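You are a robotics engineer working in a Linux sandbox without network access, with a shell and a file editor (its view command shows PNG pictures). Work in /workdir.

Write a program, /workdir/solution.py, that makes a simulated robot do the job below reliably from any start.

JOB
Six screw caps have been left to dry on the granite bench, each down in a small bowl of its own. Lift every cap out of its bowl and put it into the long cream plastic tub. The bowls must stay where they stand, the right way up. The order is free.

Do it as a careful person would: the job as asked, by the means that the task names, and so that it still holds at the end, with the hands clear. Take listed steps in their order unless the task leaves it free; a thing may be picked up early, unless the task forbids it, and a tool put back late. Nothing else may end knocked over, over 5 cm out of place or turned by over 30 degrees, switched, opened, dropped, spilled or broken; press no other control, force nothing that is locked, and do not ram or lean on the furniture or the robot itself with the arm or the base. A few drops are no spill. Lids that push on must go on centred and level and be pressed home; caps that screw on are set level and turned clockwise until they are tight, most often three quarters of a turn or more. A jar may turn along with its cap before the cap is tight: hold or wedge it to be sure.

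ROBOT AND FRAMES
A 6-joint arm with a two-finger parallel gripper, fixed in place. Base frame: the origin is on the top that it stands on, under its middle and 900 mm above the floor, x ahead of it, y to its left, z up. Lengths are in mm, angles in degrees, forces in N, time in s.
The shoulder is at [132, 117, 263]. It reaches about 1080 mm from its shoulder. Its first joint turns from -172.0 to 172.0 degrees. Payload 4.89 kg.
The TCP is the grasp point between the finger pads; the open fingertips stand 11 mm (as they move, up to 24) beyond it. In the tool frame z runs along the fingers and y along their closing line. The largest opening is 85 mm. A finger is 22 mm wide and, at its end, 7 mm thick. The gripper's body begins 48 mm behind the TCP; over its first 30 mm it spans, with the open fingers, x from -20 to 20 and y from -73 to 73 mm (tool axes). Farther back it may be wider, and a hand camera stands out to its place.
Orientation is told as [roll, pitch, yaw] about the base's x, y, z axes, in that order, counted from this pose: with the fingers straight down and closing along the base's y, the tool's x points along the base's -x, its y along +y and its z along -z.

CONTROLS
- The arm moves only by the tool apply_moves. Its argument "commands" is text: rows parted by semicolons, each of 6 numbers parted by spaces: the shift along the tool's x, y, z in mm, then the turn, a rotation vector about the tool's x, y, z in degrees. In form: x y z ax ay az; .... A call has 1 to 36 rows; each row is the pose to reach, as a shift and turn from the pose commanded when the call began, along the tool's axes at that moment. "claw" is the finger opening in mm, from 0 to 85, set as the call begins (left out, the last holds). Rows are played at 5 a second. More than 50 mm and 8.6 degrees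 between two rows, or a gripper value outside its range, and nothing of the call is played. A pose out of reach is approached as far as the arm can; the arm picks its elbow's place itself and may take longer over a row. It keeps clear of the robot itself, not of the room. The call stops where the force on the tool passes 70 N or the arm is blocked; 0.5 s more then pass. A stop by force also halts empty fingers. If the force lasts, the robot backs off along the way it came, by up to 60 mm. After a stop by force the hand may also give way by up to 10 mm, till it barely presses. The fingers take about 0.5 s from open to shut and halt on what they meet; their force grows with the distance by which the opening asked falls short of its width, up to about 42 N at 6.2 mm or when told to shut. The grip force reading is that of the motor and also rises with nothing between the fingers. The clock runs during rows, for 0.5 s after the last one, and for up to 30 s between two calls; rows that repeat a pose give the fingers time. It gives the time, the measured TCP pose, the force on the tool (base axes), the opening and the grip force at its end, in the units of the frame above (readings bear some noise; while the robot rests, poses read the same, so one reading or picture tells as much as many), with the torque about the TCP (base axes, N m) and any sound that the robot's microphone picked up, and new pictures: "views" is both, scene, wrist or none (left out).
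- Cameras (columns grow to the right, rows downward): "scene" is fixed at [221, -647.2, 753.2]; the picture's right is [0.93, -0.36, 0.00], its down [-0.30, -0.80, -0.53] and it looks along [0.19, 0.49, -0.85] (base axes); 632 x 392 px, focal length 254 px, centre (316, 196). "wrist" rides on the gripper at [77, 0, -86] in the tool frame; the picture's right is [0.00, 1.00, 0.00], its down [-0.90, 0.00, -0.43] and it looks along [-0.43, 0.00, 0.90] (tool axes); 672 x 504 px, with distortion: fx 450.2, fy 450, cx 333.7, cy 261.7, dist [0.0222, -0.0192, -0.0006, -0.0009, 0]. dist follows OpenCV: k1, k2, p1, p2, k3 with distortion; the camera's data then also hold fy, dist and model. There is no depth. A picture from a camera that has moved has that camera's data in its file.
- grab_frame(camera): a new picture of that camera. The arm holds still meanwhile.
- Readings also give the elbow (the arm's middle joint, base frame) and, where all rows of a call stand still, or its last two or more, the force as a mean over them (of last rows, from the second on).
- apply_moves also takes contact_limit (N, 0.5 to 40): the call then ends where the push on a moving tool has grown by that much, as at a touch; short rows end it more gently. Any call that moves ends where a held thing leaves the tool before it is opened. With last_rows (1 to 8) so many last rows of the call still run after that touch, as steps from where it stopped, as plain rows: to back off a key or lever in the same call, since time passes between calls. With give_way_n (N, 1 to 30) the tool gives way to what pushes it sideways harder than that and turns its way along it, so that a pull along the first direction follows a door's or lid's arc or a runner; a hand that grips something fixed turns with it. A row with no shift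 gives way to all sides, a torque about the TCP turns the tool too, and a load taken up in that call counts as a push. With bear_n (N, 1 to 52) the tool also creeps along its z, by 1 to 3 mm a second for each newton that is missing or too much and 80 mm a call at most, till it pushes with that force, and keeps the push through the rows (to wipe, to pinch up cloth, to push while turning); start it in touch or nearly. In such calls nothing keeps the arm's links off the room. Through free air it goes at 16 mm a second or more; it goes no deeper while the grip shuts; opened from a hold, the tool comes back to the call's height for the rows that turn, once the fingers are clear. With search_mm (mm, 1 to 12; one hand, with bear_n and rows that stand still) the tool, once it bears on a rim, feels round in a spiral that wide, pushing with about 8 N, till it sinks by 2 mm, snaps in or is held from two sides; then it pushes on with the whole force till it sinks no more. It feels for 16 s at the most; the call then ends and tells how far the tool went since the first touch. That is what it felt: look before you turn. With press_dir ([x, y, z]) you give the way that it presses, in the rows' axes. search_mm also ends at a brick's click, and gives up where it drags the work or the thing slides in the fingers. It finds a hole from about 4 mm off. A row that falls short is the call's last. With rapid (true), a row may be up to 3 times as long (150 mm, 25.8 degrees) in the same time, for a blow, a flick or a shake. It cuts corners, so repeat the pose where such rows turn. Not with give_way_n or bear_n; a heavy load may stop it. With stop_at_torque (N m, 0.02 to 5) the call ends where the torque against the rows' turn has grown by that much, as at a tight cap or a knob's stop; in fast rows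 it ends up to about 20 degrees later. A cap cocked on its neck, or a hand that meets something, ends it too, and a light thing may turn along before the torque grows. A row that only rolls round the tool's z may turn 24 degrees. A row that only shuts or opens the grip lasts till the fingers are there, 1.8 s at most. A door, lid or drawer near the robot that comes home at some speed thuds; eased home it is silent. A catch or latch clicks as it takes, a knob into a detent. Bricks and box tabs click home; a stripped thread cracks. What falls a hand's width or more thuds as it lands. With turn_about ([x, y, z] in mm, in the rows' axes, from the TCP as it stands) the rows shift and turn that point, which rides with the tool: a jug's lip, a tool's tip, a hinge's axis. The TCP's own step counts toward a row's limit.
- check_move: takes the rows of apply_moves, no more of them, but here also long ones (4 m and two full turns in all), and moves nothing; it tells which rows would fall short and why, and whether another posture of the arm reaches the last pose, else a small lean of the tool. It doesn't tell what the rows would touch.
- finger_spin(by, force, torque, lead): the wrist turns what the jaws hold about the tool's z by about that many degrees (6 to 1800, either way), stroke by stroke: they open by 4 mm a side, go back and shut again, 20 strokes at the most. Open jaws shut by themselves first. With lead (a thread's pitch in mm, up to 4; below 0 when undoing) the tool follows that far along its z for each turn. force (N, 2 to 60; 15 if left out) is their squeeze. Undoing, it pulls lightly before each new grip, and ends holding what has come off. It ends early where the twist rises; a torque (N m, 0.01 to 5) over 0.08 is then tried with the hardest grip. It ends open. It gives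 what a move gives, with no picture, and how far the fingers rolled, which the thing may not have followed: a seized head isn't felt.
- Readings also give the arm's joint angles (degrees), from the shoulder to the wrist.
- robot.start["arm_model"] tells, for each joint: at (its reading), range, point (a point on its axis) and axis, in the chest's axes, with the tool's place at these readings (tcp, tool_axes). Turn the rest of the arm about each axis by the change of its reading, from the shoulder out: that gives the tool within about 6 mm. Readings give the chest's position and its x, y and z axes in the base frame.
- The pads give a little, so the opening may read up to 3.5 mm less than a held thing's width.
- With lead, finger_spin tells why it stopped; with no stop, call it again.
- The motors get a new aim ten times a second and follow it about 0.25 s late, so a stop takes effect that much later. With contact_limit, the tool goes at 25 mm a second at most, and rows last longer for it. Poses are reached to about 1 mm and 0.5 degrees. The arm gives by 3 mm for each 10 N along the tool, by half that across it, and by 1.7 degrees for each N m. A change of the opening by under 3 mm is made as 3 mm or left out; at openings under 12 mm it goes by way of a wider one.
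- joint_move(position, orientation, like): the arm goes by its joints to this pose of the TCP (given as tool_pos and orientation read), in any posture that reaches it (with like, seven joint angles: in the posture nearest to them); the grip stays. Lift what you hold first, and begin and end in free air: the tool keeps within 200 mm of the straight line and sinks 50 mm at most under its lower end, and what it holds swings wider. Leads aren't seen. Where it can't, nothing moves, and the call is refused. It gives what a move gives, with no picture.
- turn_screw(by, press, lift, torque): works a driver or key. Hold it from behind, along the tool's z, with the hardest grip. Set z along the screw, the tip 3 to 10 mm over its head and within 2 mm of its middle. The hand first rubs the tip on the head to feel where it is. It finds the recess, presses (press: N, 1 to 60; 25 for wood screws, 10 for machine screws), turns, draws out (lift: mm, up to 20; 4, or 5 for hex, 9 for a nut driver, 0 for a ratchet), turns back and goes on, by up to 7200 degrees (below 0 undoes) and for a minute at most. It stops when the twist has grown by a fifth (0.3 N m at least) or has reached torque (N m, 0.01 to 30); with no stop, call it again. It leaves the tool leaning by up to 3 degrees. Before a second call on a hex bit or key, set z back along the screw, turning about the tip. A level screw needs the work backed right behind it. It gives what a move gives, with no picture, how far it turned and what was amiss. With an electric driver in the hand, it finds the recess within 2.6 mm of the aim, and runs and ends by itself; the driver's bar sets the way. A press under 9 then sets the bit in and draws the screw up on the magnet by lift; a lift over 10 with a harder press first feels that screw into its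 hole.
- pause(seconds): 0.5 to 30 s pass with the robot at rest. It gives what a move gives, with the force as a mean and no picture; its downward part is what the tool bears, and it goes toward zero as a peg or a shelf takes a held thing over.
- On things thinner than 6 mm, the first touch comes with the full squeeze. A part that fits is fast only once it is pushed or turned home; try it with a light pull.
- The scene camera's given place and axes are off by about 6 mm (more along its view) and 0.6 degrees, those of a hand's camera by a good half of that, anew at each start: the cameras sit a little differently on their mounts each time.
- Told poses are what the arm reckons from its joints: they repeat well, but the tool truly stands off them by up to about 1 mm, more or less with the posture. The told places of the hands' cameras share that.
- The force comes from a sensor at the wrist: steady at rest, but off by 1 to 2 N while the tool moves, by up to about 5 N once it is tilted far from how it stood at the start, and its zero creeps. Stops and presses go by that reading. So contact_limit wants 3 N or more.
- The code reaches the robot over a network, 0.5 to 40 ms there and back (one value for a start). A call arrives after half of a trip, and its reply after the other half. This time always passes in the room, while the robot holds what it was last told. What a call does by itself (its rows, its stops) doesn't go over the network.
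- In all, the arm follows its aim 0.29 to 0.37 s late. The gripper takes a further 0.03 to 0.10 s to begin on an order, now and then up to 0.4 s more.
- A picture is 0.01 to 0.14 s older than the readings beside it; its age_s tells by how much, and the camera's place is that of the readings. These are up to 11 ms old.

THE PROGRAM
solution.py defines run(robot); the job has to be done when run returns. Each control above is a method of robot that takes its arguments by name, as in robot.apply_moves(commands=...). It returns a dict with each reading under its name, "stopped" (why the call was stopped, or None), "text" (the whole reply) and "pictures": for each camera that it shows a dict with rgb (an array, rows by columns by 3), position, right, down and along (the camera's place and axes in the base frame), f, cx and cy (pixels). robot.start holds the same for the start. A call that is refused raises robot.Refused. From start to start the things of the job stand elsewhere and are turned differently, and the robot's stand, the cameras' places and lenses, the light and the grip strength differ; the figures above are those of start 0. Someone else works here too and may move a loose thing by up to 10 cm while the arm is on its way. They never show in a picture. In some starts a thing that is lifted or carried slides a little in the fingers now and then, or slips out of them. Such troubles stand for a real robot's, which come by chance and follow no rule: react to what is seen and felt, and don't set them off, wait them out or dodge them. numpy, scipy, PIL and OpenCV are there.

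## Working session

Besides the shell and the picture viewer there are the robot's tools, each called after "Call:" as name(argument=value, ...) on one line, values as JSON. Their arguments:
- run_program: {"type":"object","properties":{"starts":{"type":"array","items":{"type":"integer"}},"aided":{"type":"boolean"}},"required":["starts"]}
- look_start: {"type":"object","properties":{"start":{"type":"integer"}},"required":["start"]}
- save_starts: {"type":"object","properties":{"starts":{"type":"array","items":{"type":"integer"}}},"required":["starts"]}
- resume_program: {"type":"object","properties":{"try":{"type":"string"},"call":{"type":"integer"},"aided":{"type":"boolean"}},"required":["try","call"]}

Start 0 reads:
time_s: 0.0
tool_pos: [557.9, -149.5, 355.1]
orientation: [0.0, -0.1, 0.0]
force: [0.0, 0.0, 0.0]
wrist_torque: [0.0, 0.0, 0.0]
gripper_width: 85.3
grip_force: 0.1
joint angles: [-31.7, 2.8, 0.0, 100.6, 103.4, 89.9, -31.7]
elbow: [81.0, -4.9, 688.0]
chest position: [-0.0, 0.1, 262.9]
chest axes: [[1.0, 0.0, 0.0], [0.0, 1.0, 0.0], [0.0, 0.0, 1.0]]
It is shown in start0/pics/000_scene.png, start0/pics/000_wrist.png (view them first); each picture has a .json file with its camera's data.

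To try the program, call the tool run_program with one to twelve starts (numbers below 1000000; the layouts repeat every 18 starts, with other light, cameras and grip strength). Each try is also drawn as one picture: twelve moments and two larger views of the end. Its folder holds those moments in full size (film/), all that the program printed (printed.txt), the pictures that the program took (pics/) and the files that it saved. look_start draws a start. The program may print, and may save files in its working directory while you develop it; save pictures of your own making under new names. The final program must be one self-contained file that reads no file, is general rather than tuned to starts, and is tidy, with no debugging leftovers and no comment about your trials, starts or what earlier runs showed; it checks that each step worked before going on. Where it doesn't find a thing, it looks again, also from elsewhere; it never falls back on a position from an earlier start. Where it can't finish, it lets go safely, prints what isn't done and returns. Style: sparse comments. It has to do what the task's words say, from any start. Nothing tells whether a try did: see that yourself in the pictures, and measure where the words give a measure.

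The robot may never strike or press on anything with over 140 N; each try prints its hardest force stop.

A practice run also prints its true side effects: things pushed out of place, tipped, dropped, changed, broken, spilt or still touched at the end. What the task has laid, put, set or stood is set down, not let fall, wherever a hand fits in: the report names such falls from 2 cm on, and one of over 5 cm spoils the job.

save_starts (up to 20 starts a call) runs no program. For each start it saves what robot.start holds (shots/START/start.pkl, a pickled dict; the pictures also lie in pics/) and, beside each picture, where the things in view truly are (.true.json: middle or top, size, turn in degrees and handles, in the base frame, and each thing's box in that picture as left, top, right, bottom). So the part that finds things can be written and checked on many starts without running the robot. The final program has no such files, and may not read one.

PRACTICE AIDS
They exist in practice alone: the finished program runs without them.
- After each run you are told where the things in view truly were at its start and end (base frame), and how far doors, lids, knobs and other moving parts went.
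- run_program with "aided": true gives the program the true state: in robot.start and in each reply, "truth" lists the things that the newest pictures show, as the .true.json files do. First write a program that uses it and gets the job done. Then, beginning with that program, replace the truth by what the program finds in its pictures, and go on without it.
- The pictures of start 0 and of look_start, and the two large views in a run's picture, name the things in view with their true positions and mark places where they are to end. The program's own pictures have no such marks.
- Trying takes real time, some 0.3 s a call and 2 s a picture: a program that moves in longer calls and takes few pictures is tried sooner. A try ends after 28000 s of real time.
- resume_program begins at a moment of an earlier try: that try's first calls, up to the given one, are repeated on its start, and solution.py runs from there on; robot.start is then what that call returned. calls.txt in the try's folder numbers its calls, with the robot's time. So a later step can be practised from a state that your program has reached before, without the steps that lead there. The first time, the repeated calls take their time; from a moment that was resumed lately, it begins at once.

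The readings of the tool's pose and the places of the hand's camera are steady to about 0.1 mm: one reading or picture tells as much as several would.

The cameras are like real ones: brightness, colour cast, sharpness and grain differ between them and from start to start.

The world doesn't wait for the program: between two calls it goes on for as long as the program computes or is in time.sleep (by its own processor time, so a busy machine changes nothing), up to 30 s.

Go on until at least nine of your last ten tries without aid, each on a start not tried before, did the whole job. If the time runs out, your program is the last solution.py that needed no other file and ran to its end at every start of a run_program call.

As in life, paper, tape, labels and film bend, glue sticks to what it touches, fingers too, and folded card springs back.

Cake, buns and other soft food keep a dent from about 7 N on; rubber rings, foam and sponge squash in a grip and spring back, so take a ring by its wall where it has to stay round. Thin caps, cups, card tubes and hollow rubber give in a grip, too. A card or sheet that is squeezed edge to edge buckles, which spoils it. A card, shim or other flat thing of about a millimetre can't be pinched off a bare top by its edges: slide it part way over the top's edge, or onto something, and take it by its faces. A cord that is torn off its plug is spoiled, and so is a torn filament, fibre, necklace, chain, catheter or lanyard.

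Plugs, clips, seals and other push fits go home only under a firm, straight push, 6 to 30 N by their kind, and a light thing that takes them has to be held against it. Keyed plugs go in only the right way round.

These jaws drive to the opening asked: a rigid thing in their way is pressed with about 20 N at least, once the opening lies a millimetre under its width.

```bash
cd /workdir; ls -laR . | head -50; cat start0/pics/*.json; nproc; python3 -c "import cv2,scipy,numpy;print(cv2.__version__,scipy.__version__,numpy.__version__)"
```

```text
.:
total 16
drwxr-xr-x  4 agent agent 4096 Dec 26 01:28 .
drwxr-xr-x 22 root  root  4096 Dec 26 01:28 ..
drwxr-xr-x  2 agent agent 4096 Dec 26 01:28 pics
drwxr-xr-x  3 agent agent 4096 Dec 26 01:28 start0

./pics:
total 8
drwxr-xr-x 2 agent agent 4096 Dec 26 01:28 .
drwxr-xr-x 4 agent agent 4096 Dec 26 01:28 ..

./start0:
total 12
drwxr-xr-x 3 agent agent 4096 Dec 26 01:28 .
drwxr-xr-x 4 agent agent 4096 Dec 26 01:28 ..
drwxr-xr-x 2 agent agent 4096 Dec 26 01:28 pics

./start0/pics:
total 864
drwxr-xr-x 2 agent agent   4096 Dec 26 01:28 .
drwxr-xr-x 3 agent agent   4096 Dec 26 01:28 ..
-rw-r--r-- 1 agent agent    195 Jan  1  1970 000_scene.json
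-rw-r--r-- 1 agent agent 479468 Jan  1  1970 000_scene.png
-rw-r--r-- 1 agent agent    274 Jan  1  1970 000_wrist.json
-rw-r--r-- 1 agent agent 382823 Jan  1  1970 000_wrist.png
{"position": [221.0, -647.2, 753.2], "right": [0.9348, -0.3551, 0.0], "down": [-0.3022, -0.7956, -0.525], "along": [0.1864, 0.4908, -0.8511], "f": 253.7, "cx": 316.0, "cy": 196.0, "age_s": 0.077}{"position": [480.1, -149.2, 440.3], "right": [-0.0007, 1.0, -0.0003], "down": [0.9018, 0.0007, 0.4321], "along": [0.4321, 0.0001, -0.9018], "f": 450.2, "cx": 333.7, "cy": 261.7, "fy": 450.0, "dist": [0.0222, -0.0192, -0.0006, -0.0009, 0], "model": "radial", "age_s": 0.096}2
4.12.0 1.16.1 2.3.5
```

View /workdir/start0/pics/000_scene.png

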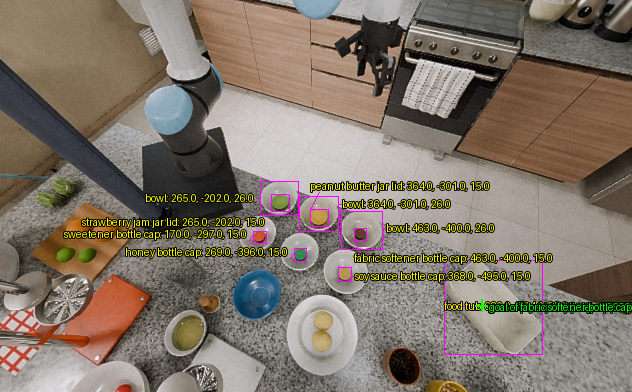

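View /workdir/start0/pics/000_wrist.png

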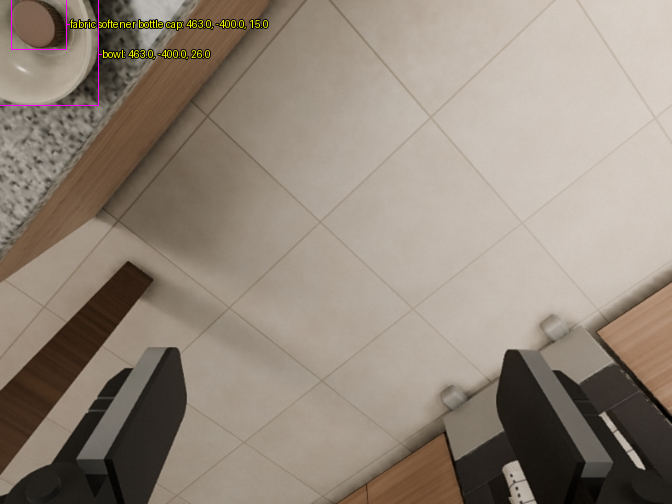

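Call:
save_starts(starts=[0,1,2,3,4,5,6,7,8,9,10,11,12,13,14,15,16,17])

```text
shots/0: start.pkl, pics/000_scene.true.json, pics/000_wrist.true.json
shots/1: start.pkl, pics/000_scene.true.json, pics/000_wrist.true.json
shots/2: start.pkl, pics/000_scene.true.json, pics/000_wrist.true.json
shots/3: start.pkl, pics/000_scene.true.json, pics/000_wrist.true.json
shots/4: start.pkl, pics/000_scene.true.json, pics/000_wrist.true.json
shots/5: start.pkl, pics/000_scene.true.json, pics/000_wrist.true.json
shots/6: start.pkl, pics/000_scene.true.json, pics/000_wrist.true.json
shots/7: start.pkl, pics/000_scene.true.json, pics/000_wrist.true.json
shots/8: start.pkl, pics/000_scene.true.json, pics/000_wrist.true.json
shots/9: start.pkl, pics/000_scene.true.json, pics/000_wrist.true.json
shots/10: start.pkl, pics/000_scene.true.json, pics/000_wrist.true.json
shots/11: start.pkl, pics/000_scene.true.json, pics/000_wrist.true.json
shots/12: start.pkl, pics/000_scene.true.json, pics/000_wrist.true.json
shots/13: start.pkl, pics/000_scene.true.json, pics/000_wrist.true.json
shots/14: start.pkl, pics/000_scene.true.json, pics/000_wrist.true.json
shots/15: start.pkl, pics/000_scene.true.json, pics/000_wrist.true.json
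shots/16: start.pkl, pics/000_scene.true.json, pics/000_wrist.true.json
shots/17: start.pkl, pics/000_scene.true.json, pics/000_wrist.true.json
```

```bash
cd /workdir; ls shots/0/pics; cat shots/0/pics/000_scene.true.json; echo; python3 -c "
import pickle
d=pickle.load(open('shots/0/start.pkl','rb'))
for k,v in d.items():
    if k=='pictures':
        for c,p in v.items(): print(c,{a:(b.shape if a=='rgb' else b) for a,b in p.items()})
    else: print(k,repr(v))
"
```

```text
000_scene.json
000_scene.png
000_scene.true.json
000_wrist.json
000_wrist.png
000_wrist.true.json
{"time_s": 0.0, "things": [{"name": "strawberry jam jar lid", "centre": [265.0, -202.0, 15.0], "size": [58.0, 57.0, 15.0], "yaw": -45.0, "tilt": 0, "foot_top_z": [7.0, 22.0], "box": [271, 194, 289, 211]}, {"name": "food tub", "centre": [680.0, -704.0, 30.0], "size": [200.0, 120.0, 60.0], "yaw": 100.0, "tilt": 0, "foot_top_z": [0.0, 60.0], "box": [444, 260, 542, 354]}, {"name": "peanut butter jar lid", "centre": [364.0, -301.0, 15.0], "size": [58.0, 57.0, 15.0], "yaw": -45.0, "tilt": 0, "foot_top_z": [7.0, 22.0], "box": [310, 209, 328, 226]}, {"name": "sweetener bottle cap", "centre": [170.0, -297.0, 15.0], "size": [36.0, 36.0, 16.0], "yaw": -45.0, "tilt": 0, "foot_top_z": [7.0, 23.0], "box": [253, 231, 266, 243]}, {"name": "honey bottle cap", "centre": [269.0, -396.0, 15.0], "size": [36.0, 36.0, 16.0], "yaw": -45.0, "tilt": 0, "foot_top_z": [7.0, 23.0], "box": [294, 248, 306, 261]}, {"name": "soy sauce bottle cap", "centre": [368.0, -495.0, 15.0], "size": [36.0, 36.0, 16.0], "yaw": -45.0, "tilt": 0, "foot_top_z": [7.0, 23.0], "box": [338, 267, 351, 281]}, {"name": "fabric softener bottle cap", "centre": [463.0, -400.0, 15.0], "size": [36.0, 36.0, 16.0], "yaw": -45.0, "tilt": 0, "foot_top_z": [7.0, 23.0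], "box": [354, 228, 366, 240]}, {"name": "bowl", "centre": [364.0, -301.0, 26.0], "size": [120.0, 117.0, 52.0], "yaw": -45.0, "tilt": 0, "foot_top_z": [0.0, 52.0], "box": [299, 196, 338, 231]}, {"name": "bowl", "centre": [463.0, -400.0, 26.0], "size": [120.0, 117.0, 52.0], "yaw": -45.0, "tilt": 0, "foot_top_z": [0.0, 52.0], "box": [341, 211, 382, 249]}, {"name": "bowl", "centre": [265.0, -202.0, 26.0], "size": [120.0, 117.0, 52.0], "yaw": -45.0, "tilt": 0, "foot_top_z": [0.0, 52.0], "box": [260, 181, 298, 215]}]}
stopped None
text 'time_s: 0.0\ntool_pos: [557.9, -149.5, 355.1]\norientation: [0.0, -0.1, 0.0]\nforce: [0.0, 0.0, 0.0]\nwrist_torque: [0.0, 0.0, 0.0]\ngripper_width: 85.3\ngrip_force: 0.1\njoint angles: [-31.7, 2.8, 0.0, 100.6, 103.4, 89.9, -31.7]\nelbow: [81.0, -4.9, 688.0]\nchest position: [-0.0, 0.1, 262.9]\nchest axes: [[1.0, 0.0, 0.0], [0.0, 1.0, 0.0], [0.0, 0.0, 1.0]]'
time_s 0.0
tool_pos [557.9, -149.5, 355.1]
orientation [0.0, -0.1, 0.0]
force [0.0, 0.0, 0.0]
wrist_torque [0.0, 0.0, 0.0]
gripper_width 85.3
grip_force 0.1
joint angles [-31.7, 2.8, 0.0, 100.6, 103.4, 89.9, -31.7]
elbow [81.0, -4.9, 688.0]
chest position [-0.0, 0.1, 262.9]
chest axes [[1.0, 0.0, 0.0], [0.0, 1.0, 0.0], [0.0, 0.0, 1.0]]
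scene {'position': array([ 221. , -647.2,  753.2]), 'right': array([ 0.9348, -0.3551,  0.    ]), 'down': array([-0.3022, -0.7956, -0.525 ]), 'along': array([ 0.1864,  0.4908, -0.8511]), 'f': 253.7, 'cx': 316.0, 'cy': 196.0, 'age_s': 0.077, 'rgb': (392, 632, 3)}
wrist {'position': array([ 480.1, -149.2,  440.3]), 'right': array([-7.e-04,  1.e+00, -3.e-04]), 'down': array([9.018e-01, 7.000e-04, 4.321e-01]), 'along': array([ 4.321e-01,  1.000e-04, -9.018e-01]), 'f': 450.2, 'cx': 333.7, 'cy': 261.7, 'fy': 450.0, 'dist': array([ 0.0222, -0.0192, -0.0006, -0.0009,  0.    ]), 'model': 'radial', 'age_s': 0.096, 'rgb': (504, 672, 3)}
arm_model {'at': [-31.68, 2.77, 0.0, 100.56, 103.38, 89.95, -31.71], 'range': [[-170.0, 170.0], [-95.0, 112.0], [0.0, 0.0], [2.0, 164.0], [-66.0, 273.0], [-170.0, 170.0], [-175.0, 175.0]], 'point': [[60.0, 0.0, 0.0], [132.5, 117.4, 0.0], [132.5, 117.4, 0.0], [81.1, -4.8, 424.5], [405.7, -205.2, 334.2], [472.4, -97.1, 334.2], [557.7, -149.6, 234.3]], 'axis': [[0.0, 0.0, 1.0], [0.5252, 0.851, 0.0], [0.0, 0.0, 0.0], [0.5252, 0.851, 0.0], [-0.5252, -0.851, 0.0], [-0.851, 0.5252, -0.001], [0.0013, 0.0002, -1.0]], 'slides': [False, False, False, False, False, False, False], 'tcp': [557.9, -149.6, 92.2], 'tool_axes': [[-1.0, -0.0006, -0.0013], [-0.0006, 1.0, 0.0002], [0.0013, 0.0002, -1.0]]}
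```

```bash
cd /workdir; mkdir -p v; python3 -c "
import cv2,numpy as np
for g in range(3):
    ims=[cv2.imread(f'shots/{i}/pics/000_scene.png') for i in range(g*6,g*6+6)]
    print([i.shape for i in ims])
    ims=[cv2.resize(i,(948,588),interpolation=cv2.INTER_CUBIC) for i in ims]
    cv2.imwrite(f'v/sc{g}.png',np.vstack([np.hstack(ims[k:k+2]) for k in (0,2,4)]))
"
```

```text
[(392, 632, 3), (392, 632, 3), (392, 632, 3), (392, 632, 3), (392, 632, 3), (392, 632, 3)]
[(392, 632, 3), (392, 632, 3), (392, 632, 3), (392, 632, 3), (392, 632, 3), (392, 632, 3)]
[(392, 632, 3), (392, 632, 3), (392, 632, 3), (392, 632, 3), (392, 632, 3), (392, 632, 3)]
```

View /workdir/v/sc0.png

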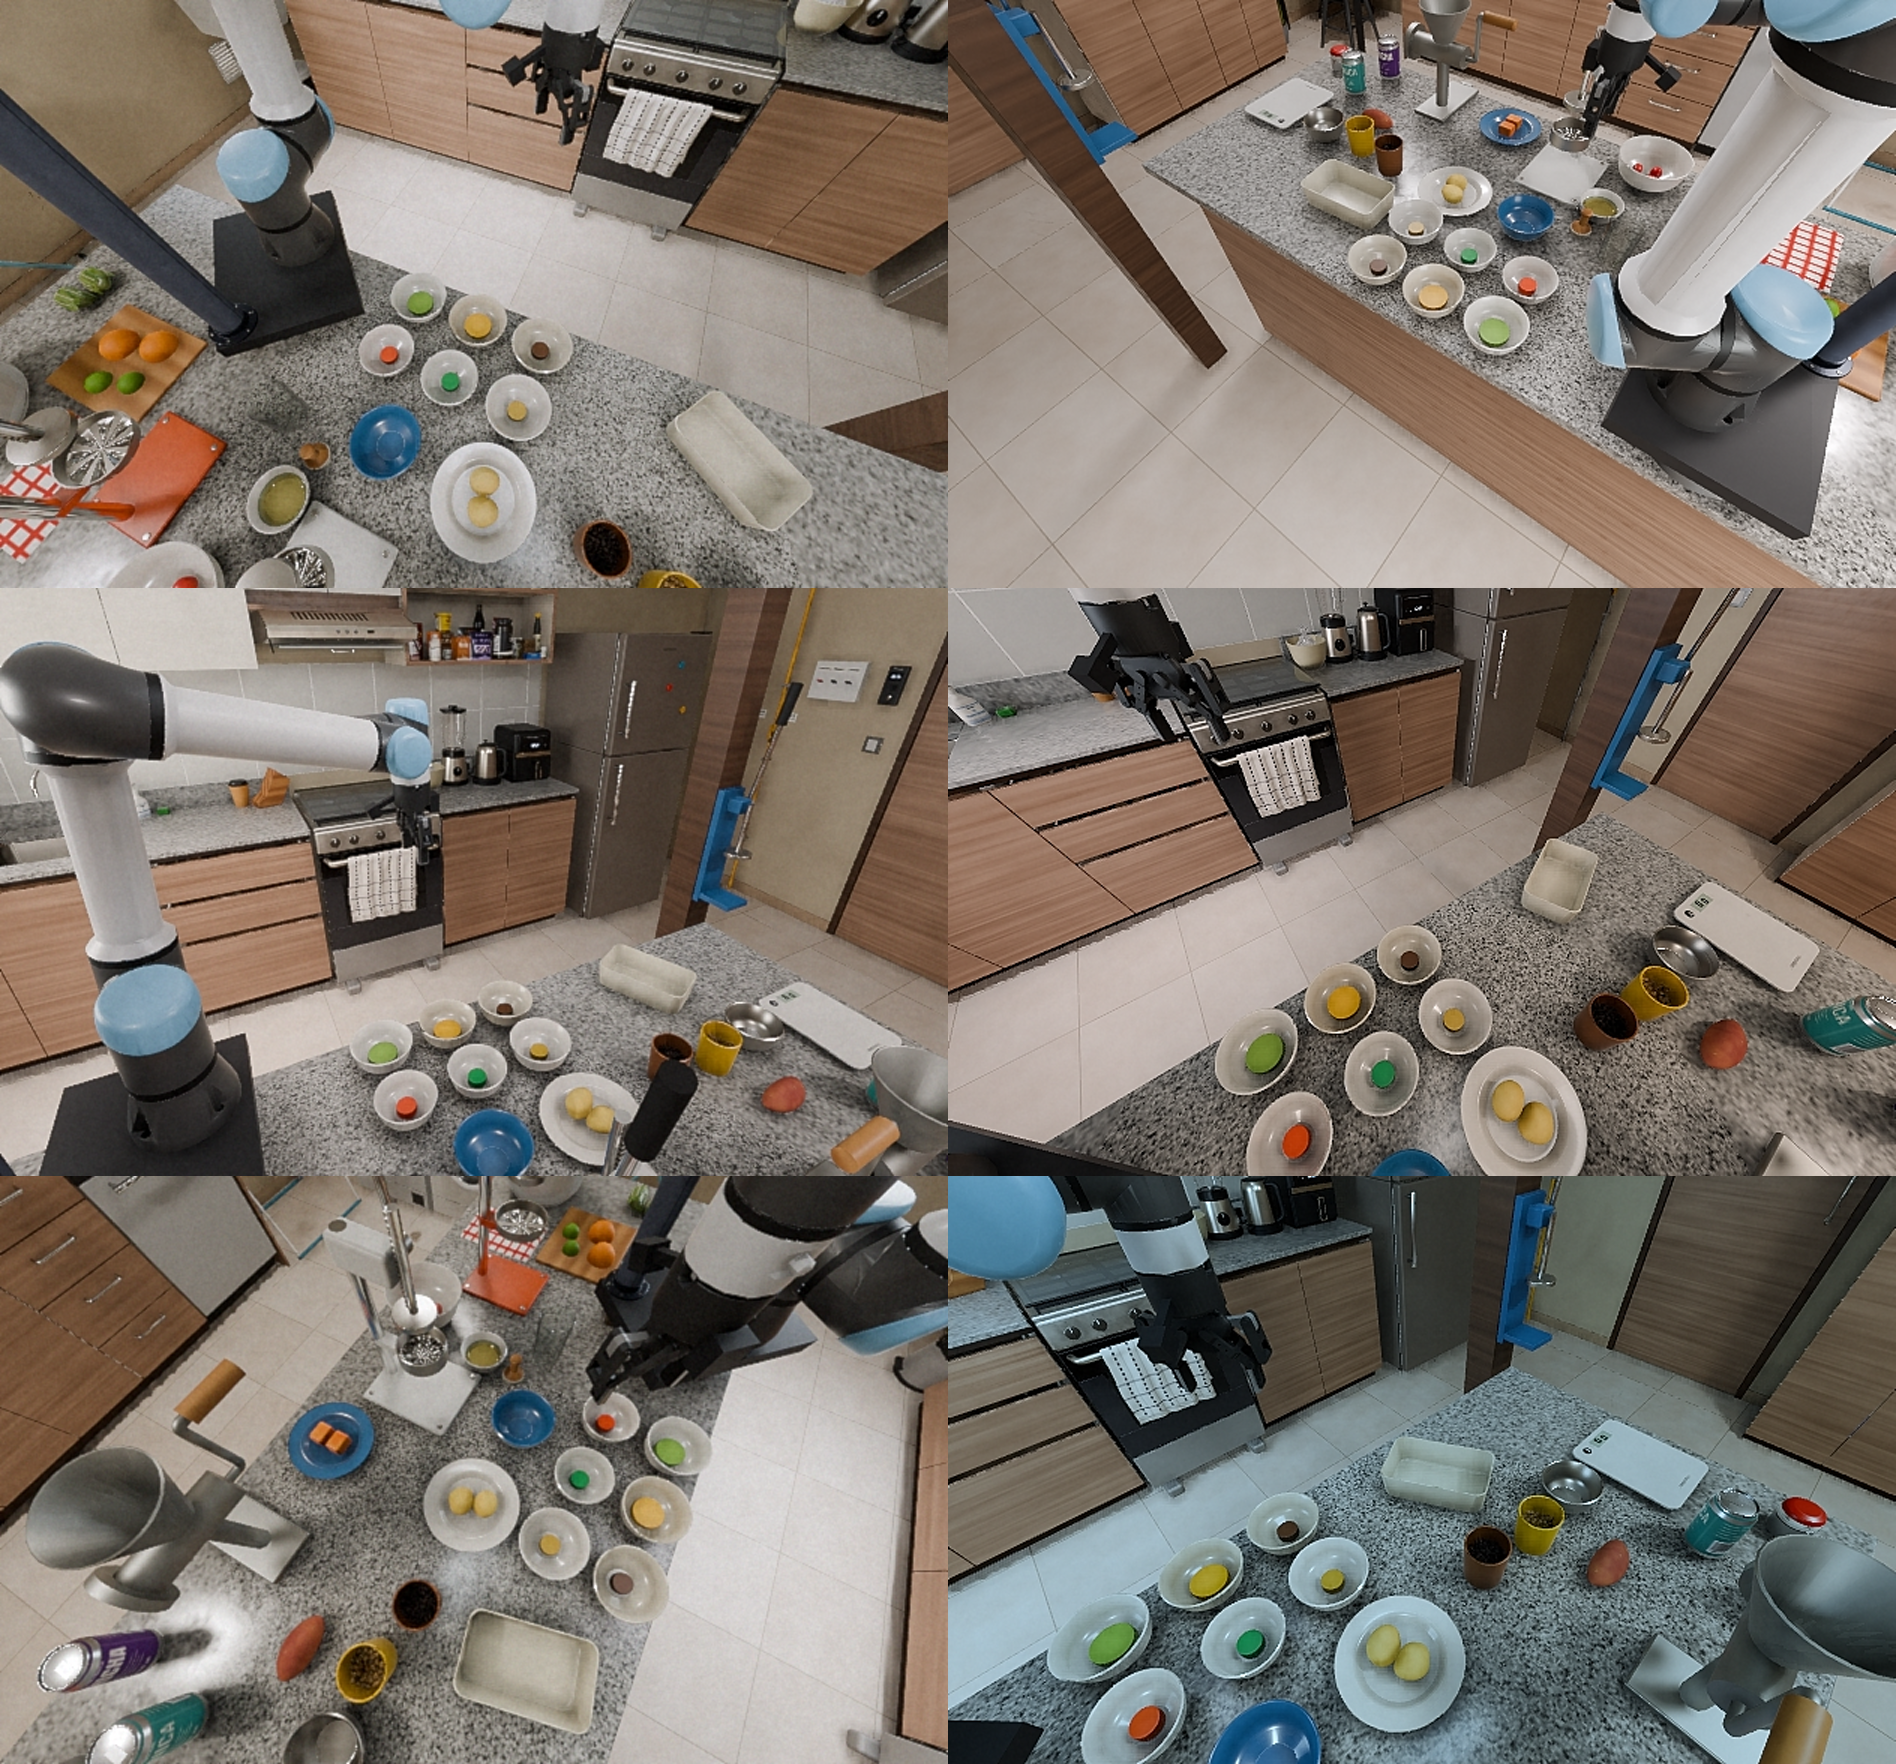

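View /workdir/v/sc1.png

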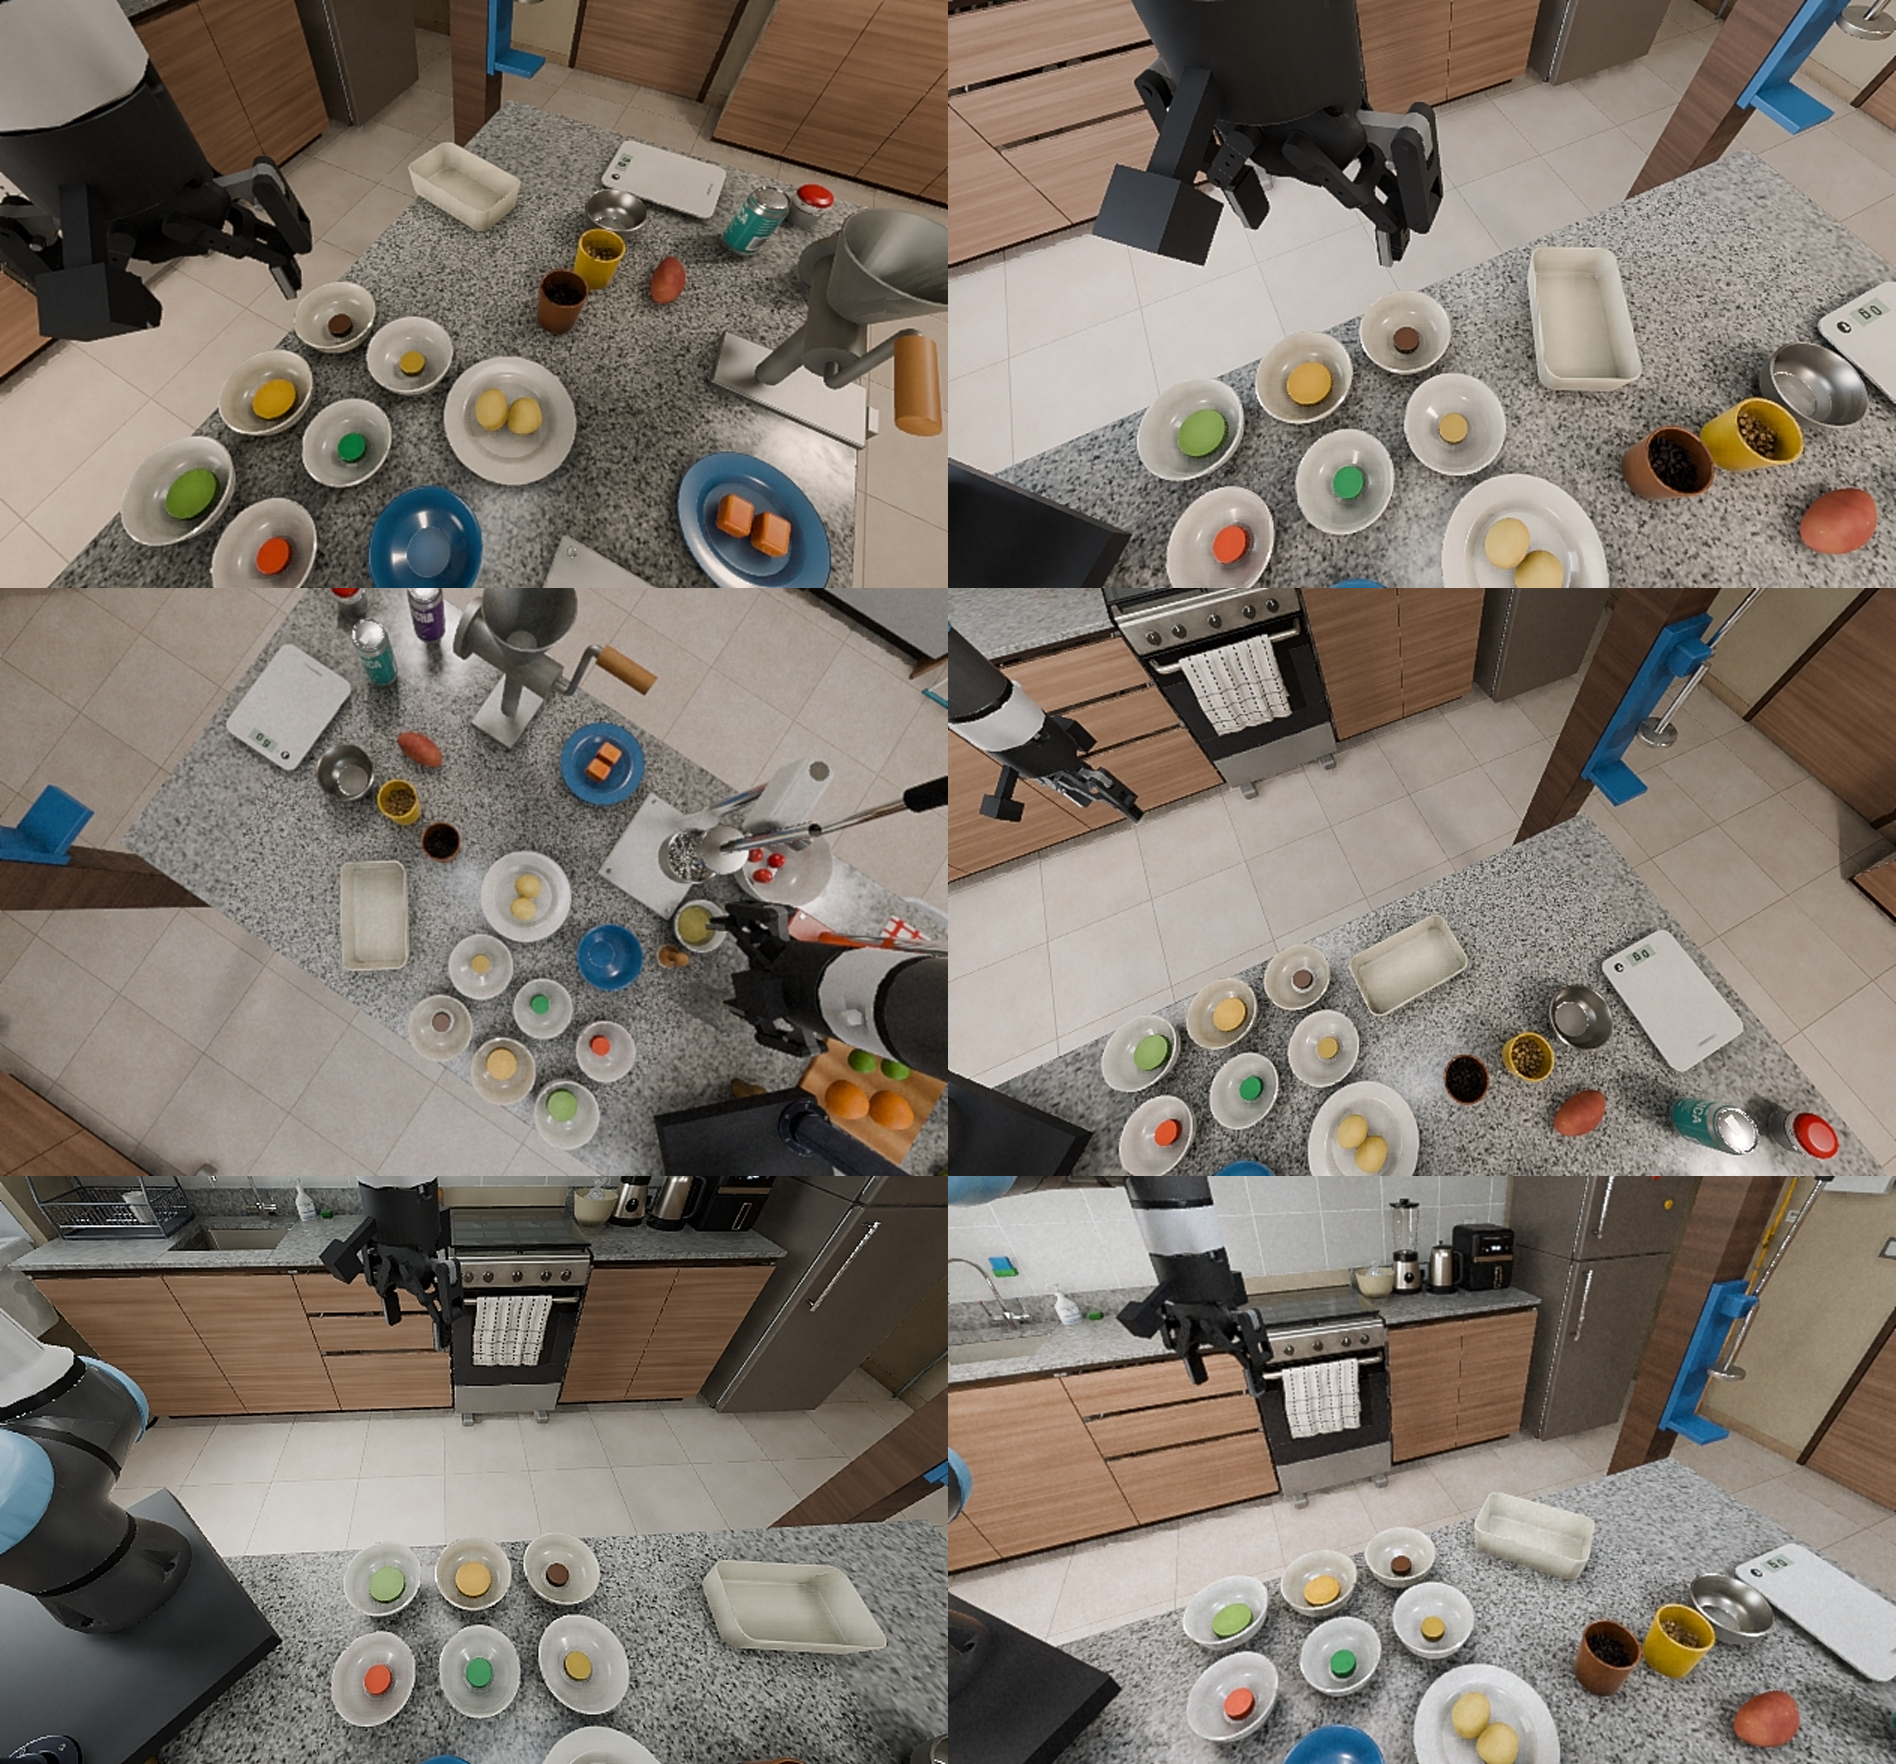

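View /workdir/v/sc2.png

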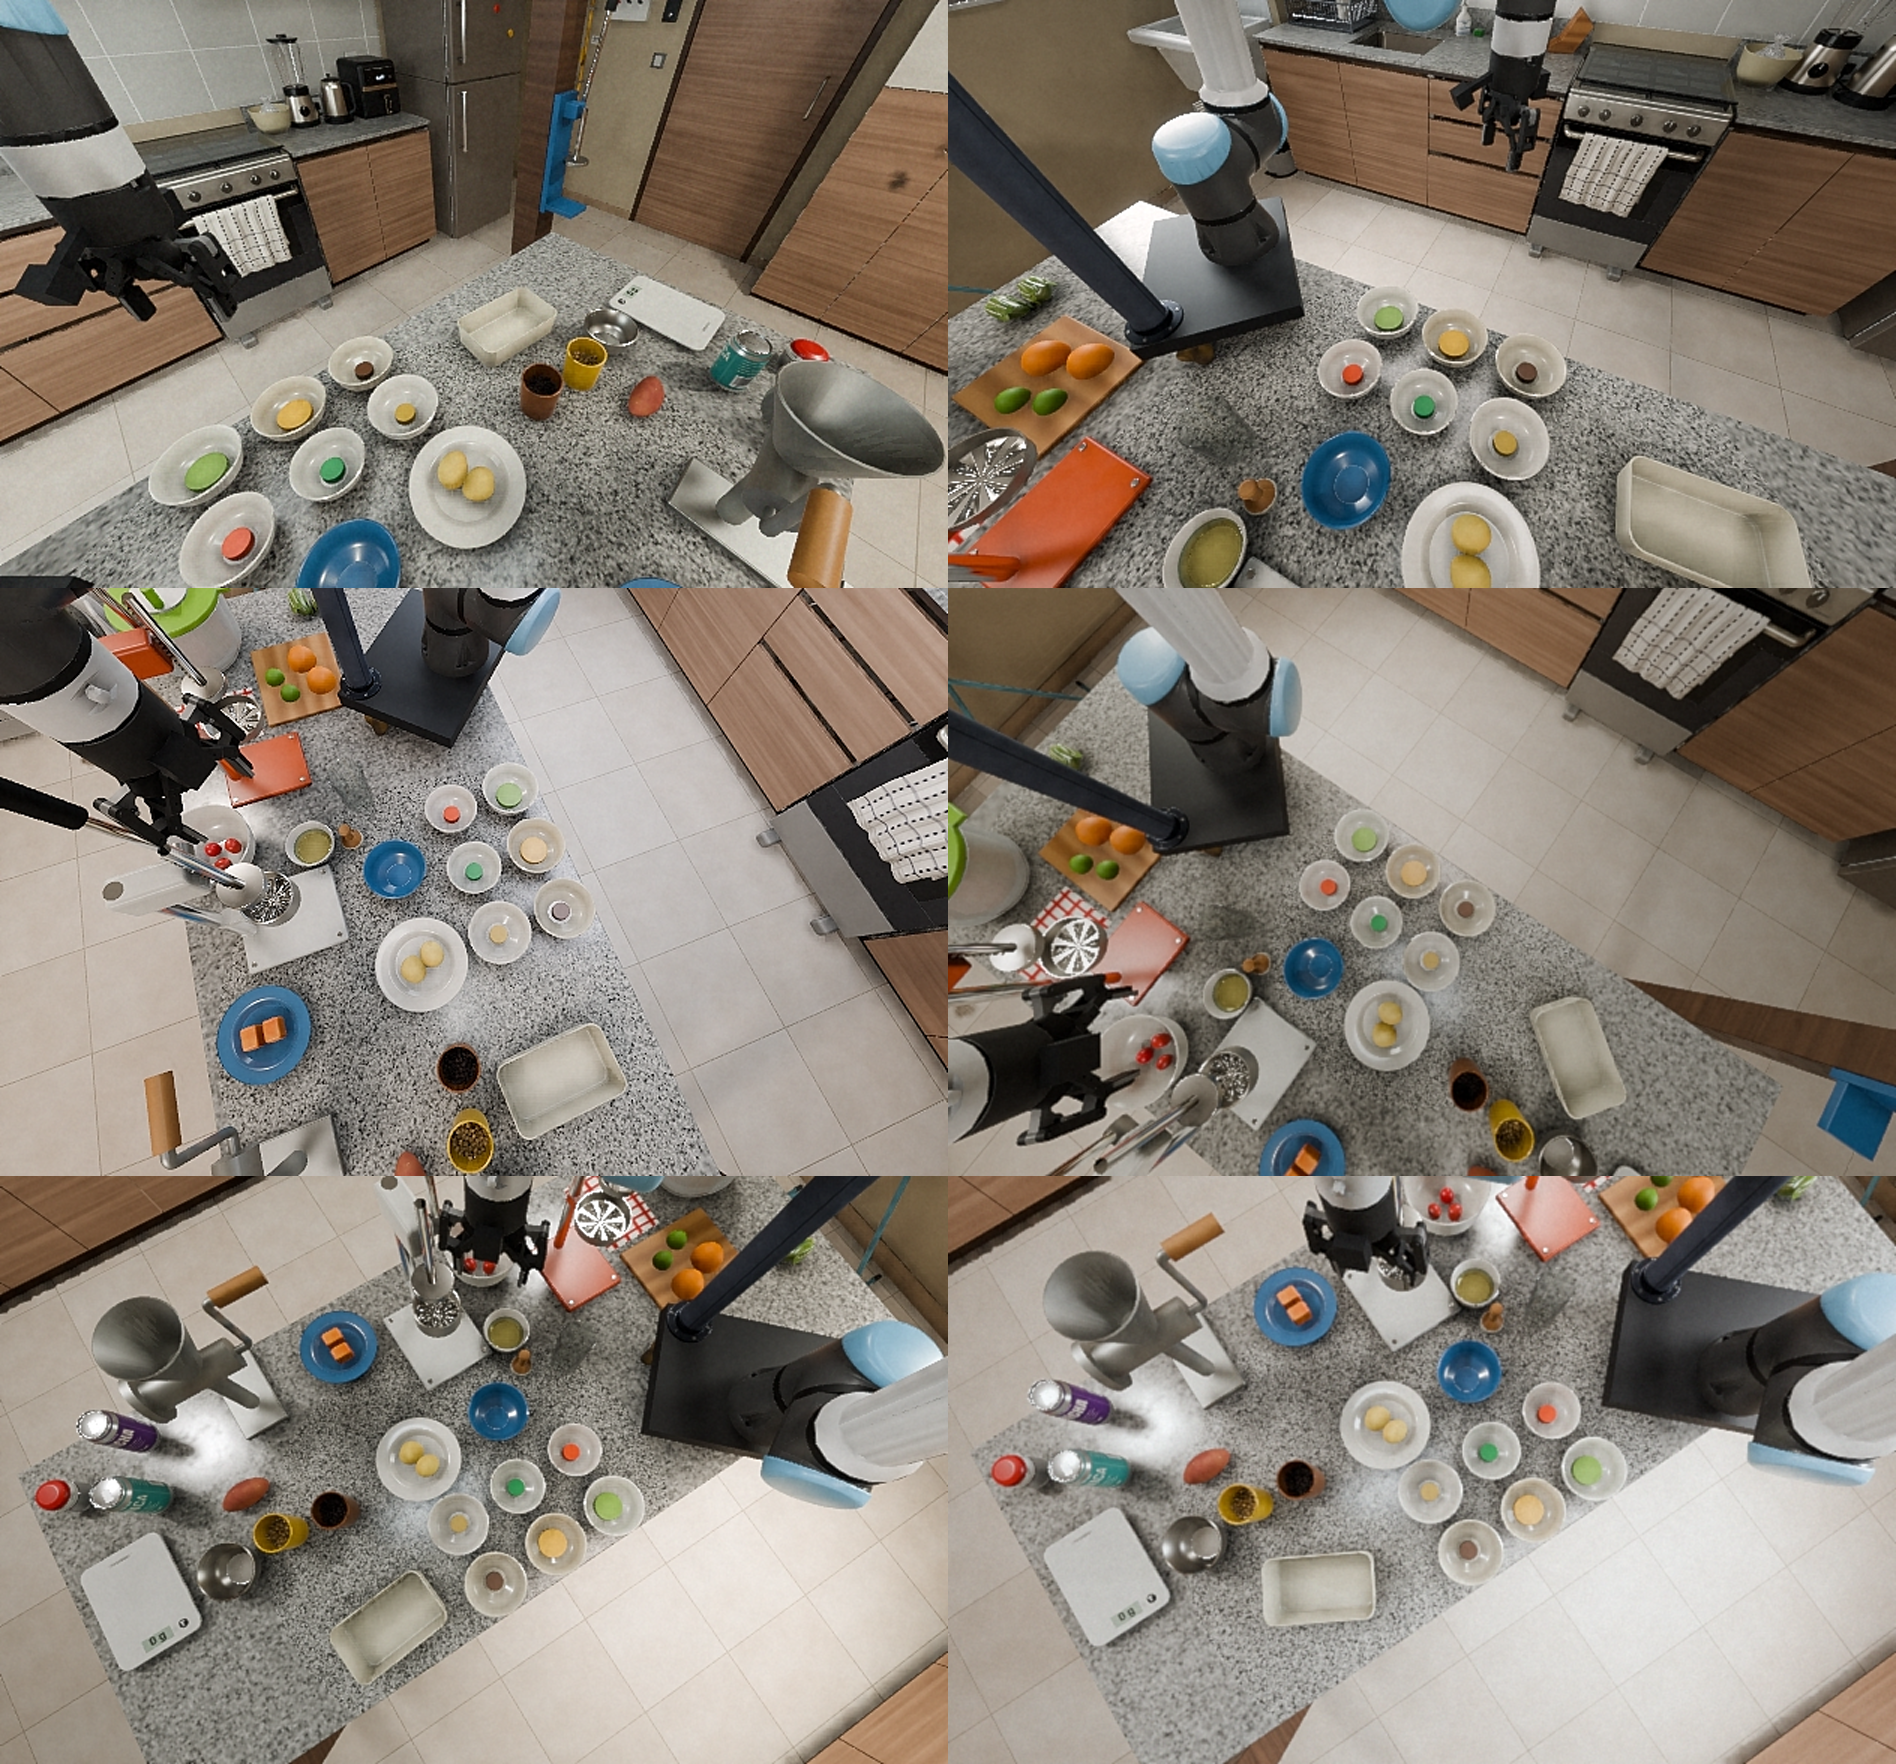

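```bash
cd /workdir; python3 -c "
import pickle,json
for i in range(18):
    d=pickle.load(open(f'shots/{i}/start.pkl','rb'))
    p=d['pictures']['scene']
    print(i,d['tool_pos'],d['orientation'],d['joint angles'],d['chest position'],p['position'],p['along'],p['f'],p.get('dist'))
    t=json.load(open(f'shots/{i}/pics/000_scene.true.json'))
    for th in t['things']: print('    ',th['name'][:14],[int(x) for x in th['centre']],[int(x) for x in th['size']],int(th['yaw']),th['foot_top_z'])
" > v/all.txt; grep -v '^  ' v/all.txt; grep tub v/all.txt;  sed -n 12,45p v/all.txt
```

```text
0 [557.9, -149.5, 355.1] [0.0, -0.1, 0.0] [-31.7, 2.8, 0.0, 100.6, 103.4, 89.9, -31.7] [-0.0, 0.1, 262.9] [ 221.  -647.2  753.2] [ 0.1864  0.4908 -0.8511] 253.7 None
1 [394.3, -292.6, 281.4] [0.0, -0.1, 0.0] [-58.8, -4.4, 0.0, 119.0, 114.7, 90.0, -58.8] [0.1, 0.1, 262.8] [222.  497.1 753.6] [ 0.3483 -0.4875 -0.8006] 305.1 None
     food tub [680, -704, 30] [200, 120, 60] 100 [0.0, 60.0]
     food tub [847, -80, 30] [200, 120, 60] 3 [0.0, 60.0]
1 [394.3, -292.6, 281.4] [0.0, -0.1, 0.0] [-58.8, -4.4, 0.0, 119.0, 114.7, 90.0, -58.8] [0.1, 0.1, 262.8] [222.  497.1 753.6] [ 0.3483 -0.4875 -0.8006] 305.1 None
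     strawberry jam [380, 45, 15] [58, 57, 15] 0 [7.0, 22.0]
     food tub [847, -80, 30] [200, 120, 60] 3 [0.0, 60.0]
     peanut butter  [520, 45, 15] [58, 57, 15] 0 [7.0, 22.0]
     sweetener bott [380, -90, 15] [36, 36, 16] 0 [7.0, 23.0]
     honey bottle c [520, -90, 15] [36, 36, 16] 0 [7.0, 23.0]
     soy sauce bott [660, -90, 15] [36, 36, 16] 0 [7.0, 23.0]
     fabric softene [660, 45, 15] [36, 36, 16] 0 [7.0, 23.0]Traceback (most recent call last):
  File "<string>", line 8, in <module>
    for th in t['things']: print('    ',th['name'][:14],[int(x) for x in th['centre']],[int(x) for x in th['size']],int(th['yaw']),th['foot_top_z'])
                                                                                                        ~~^^^^^^^^
KeyError: 'size'
```

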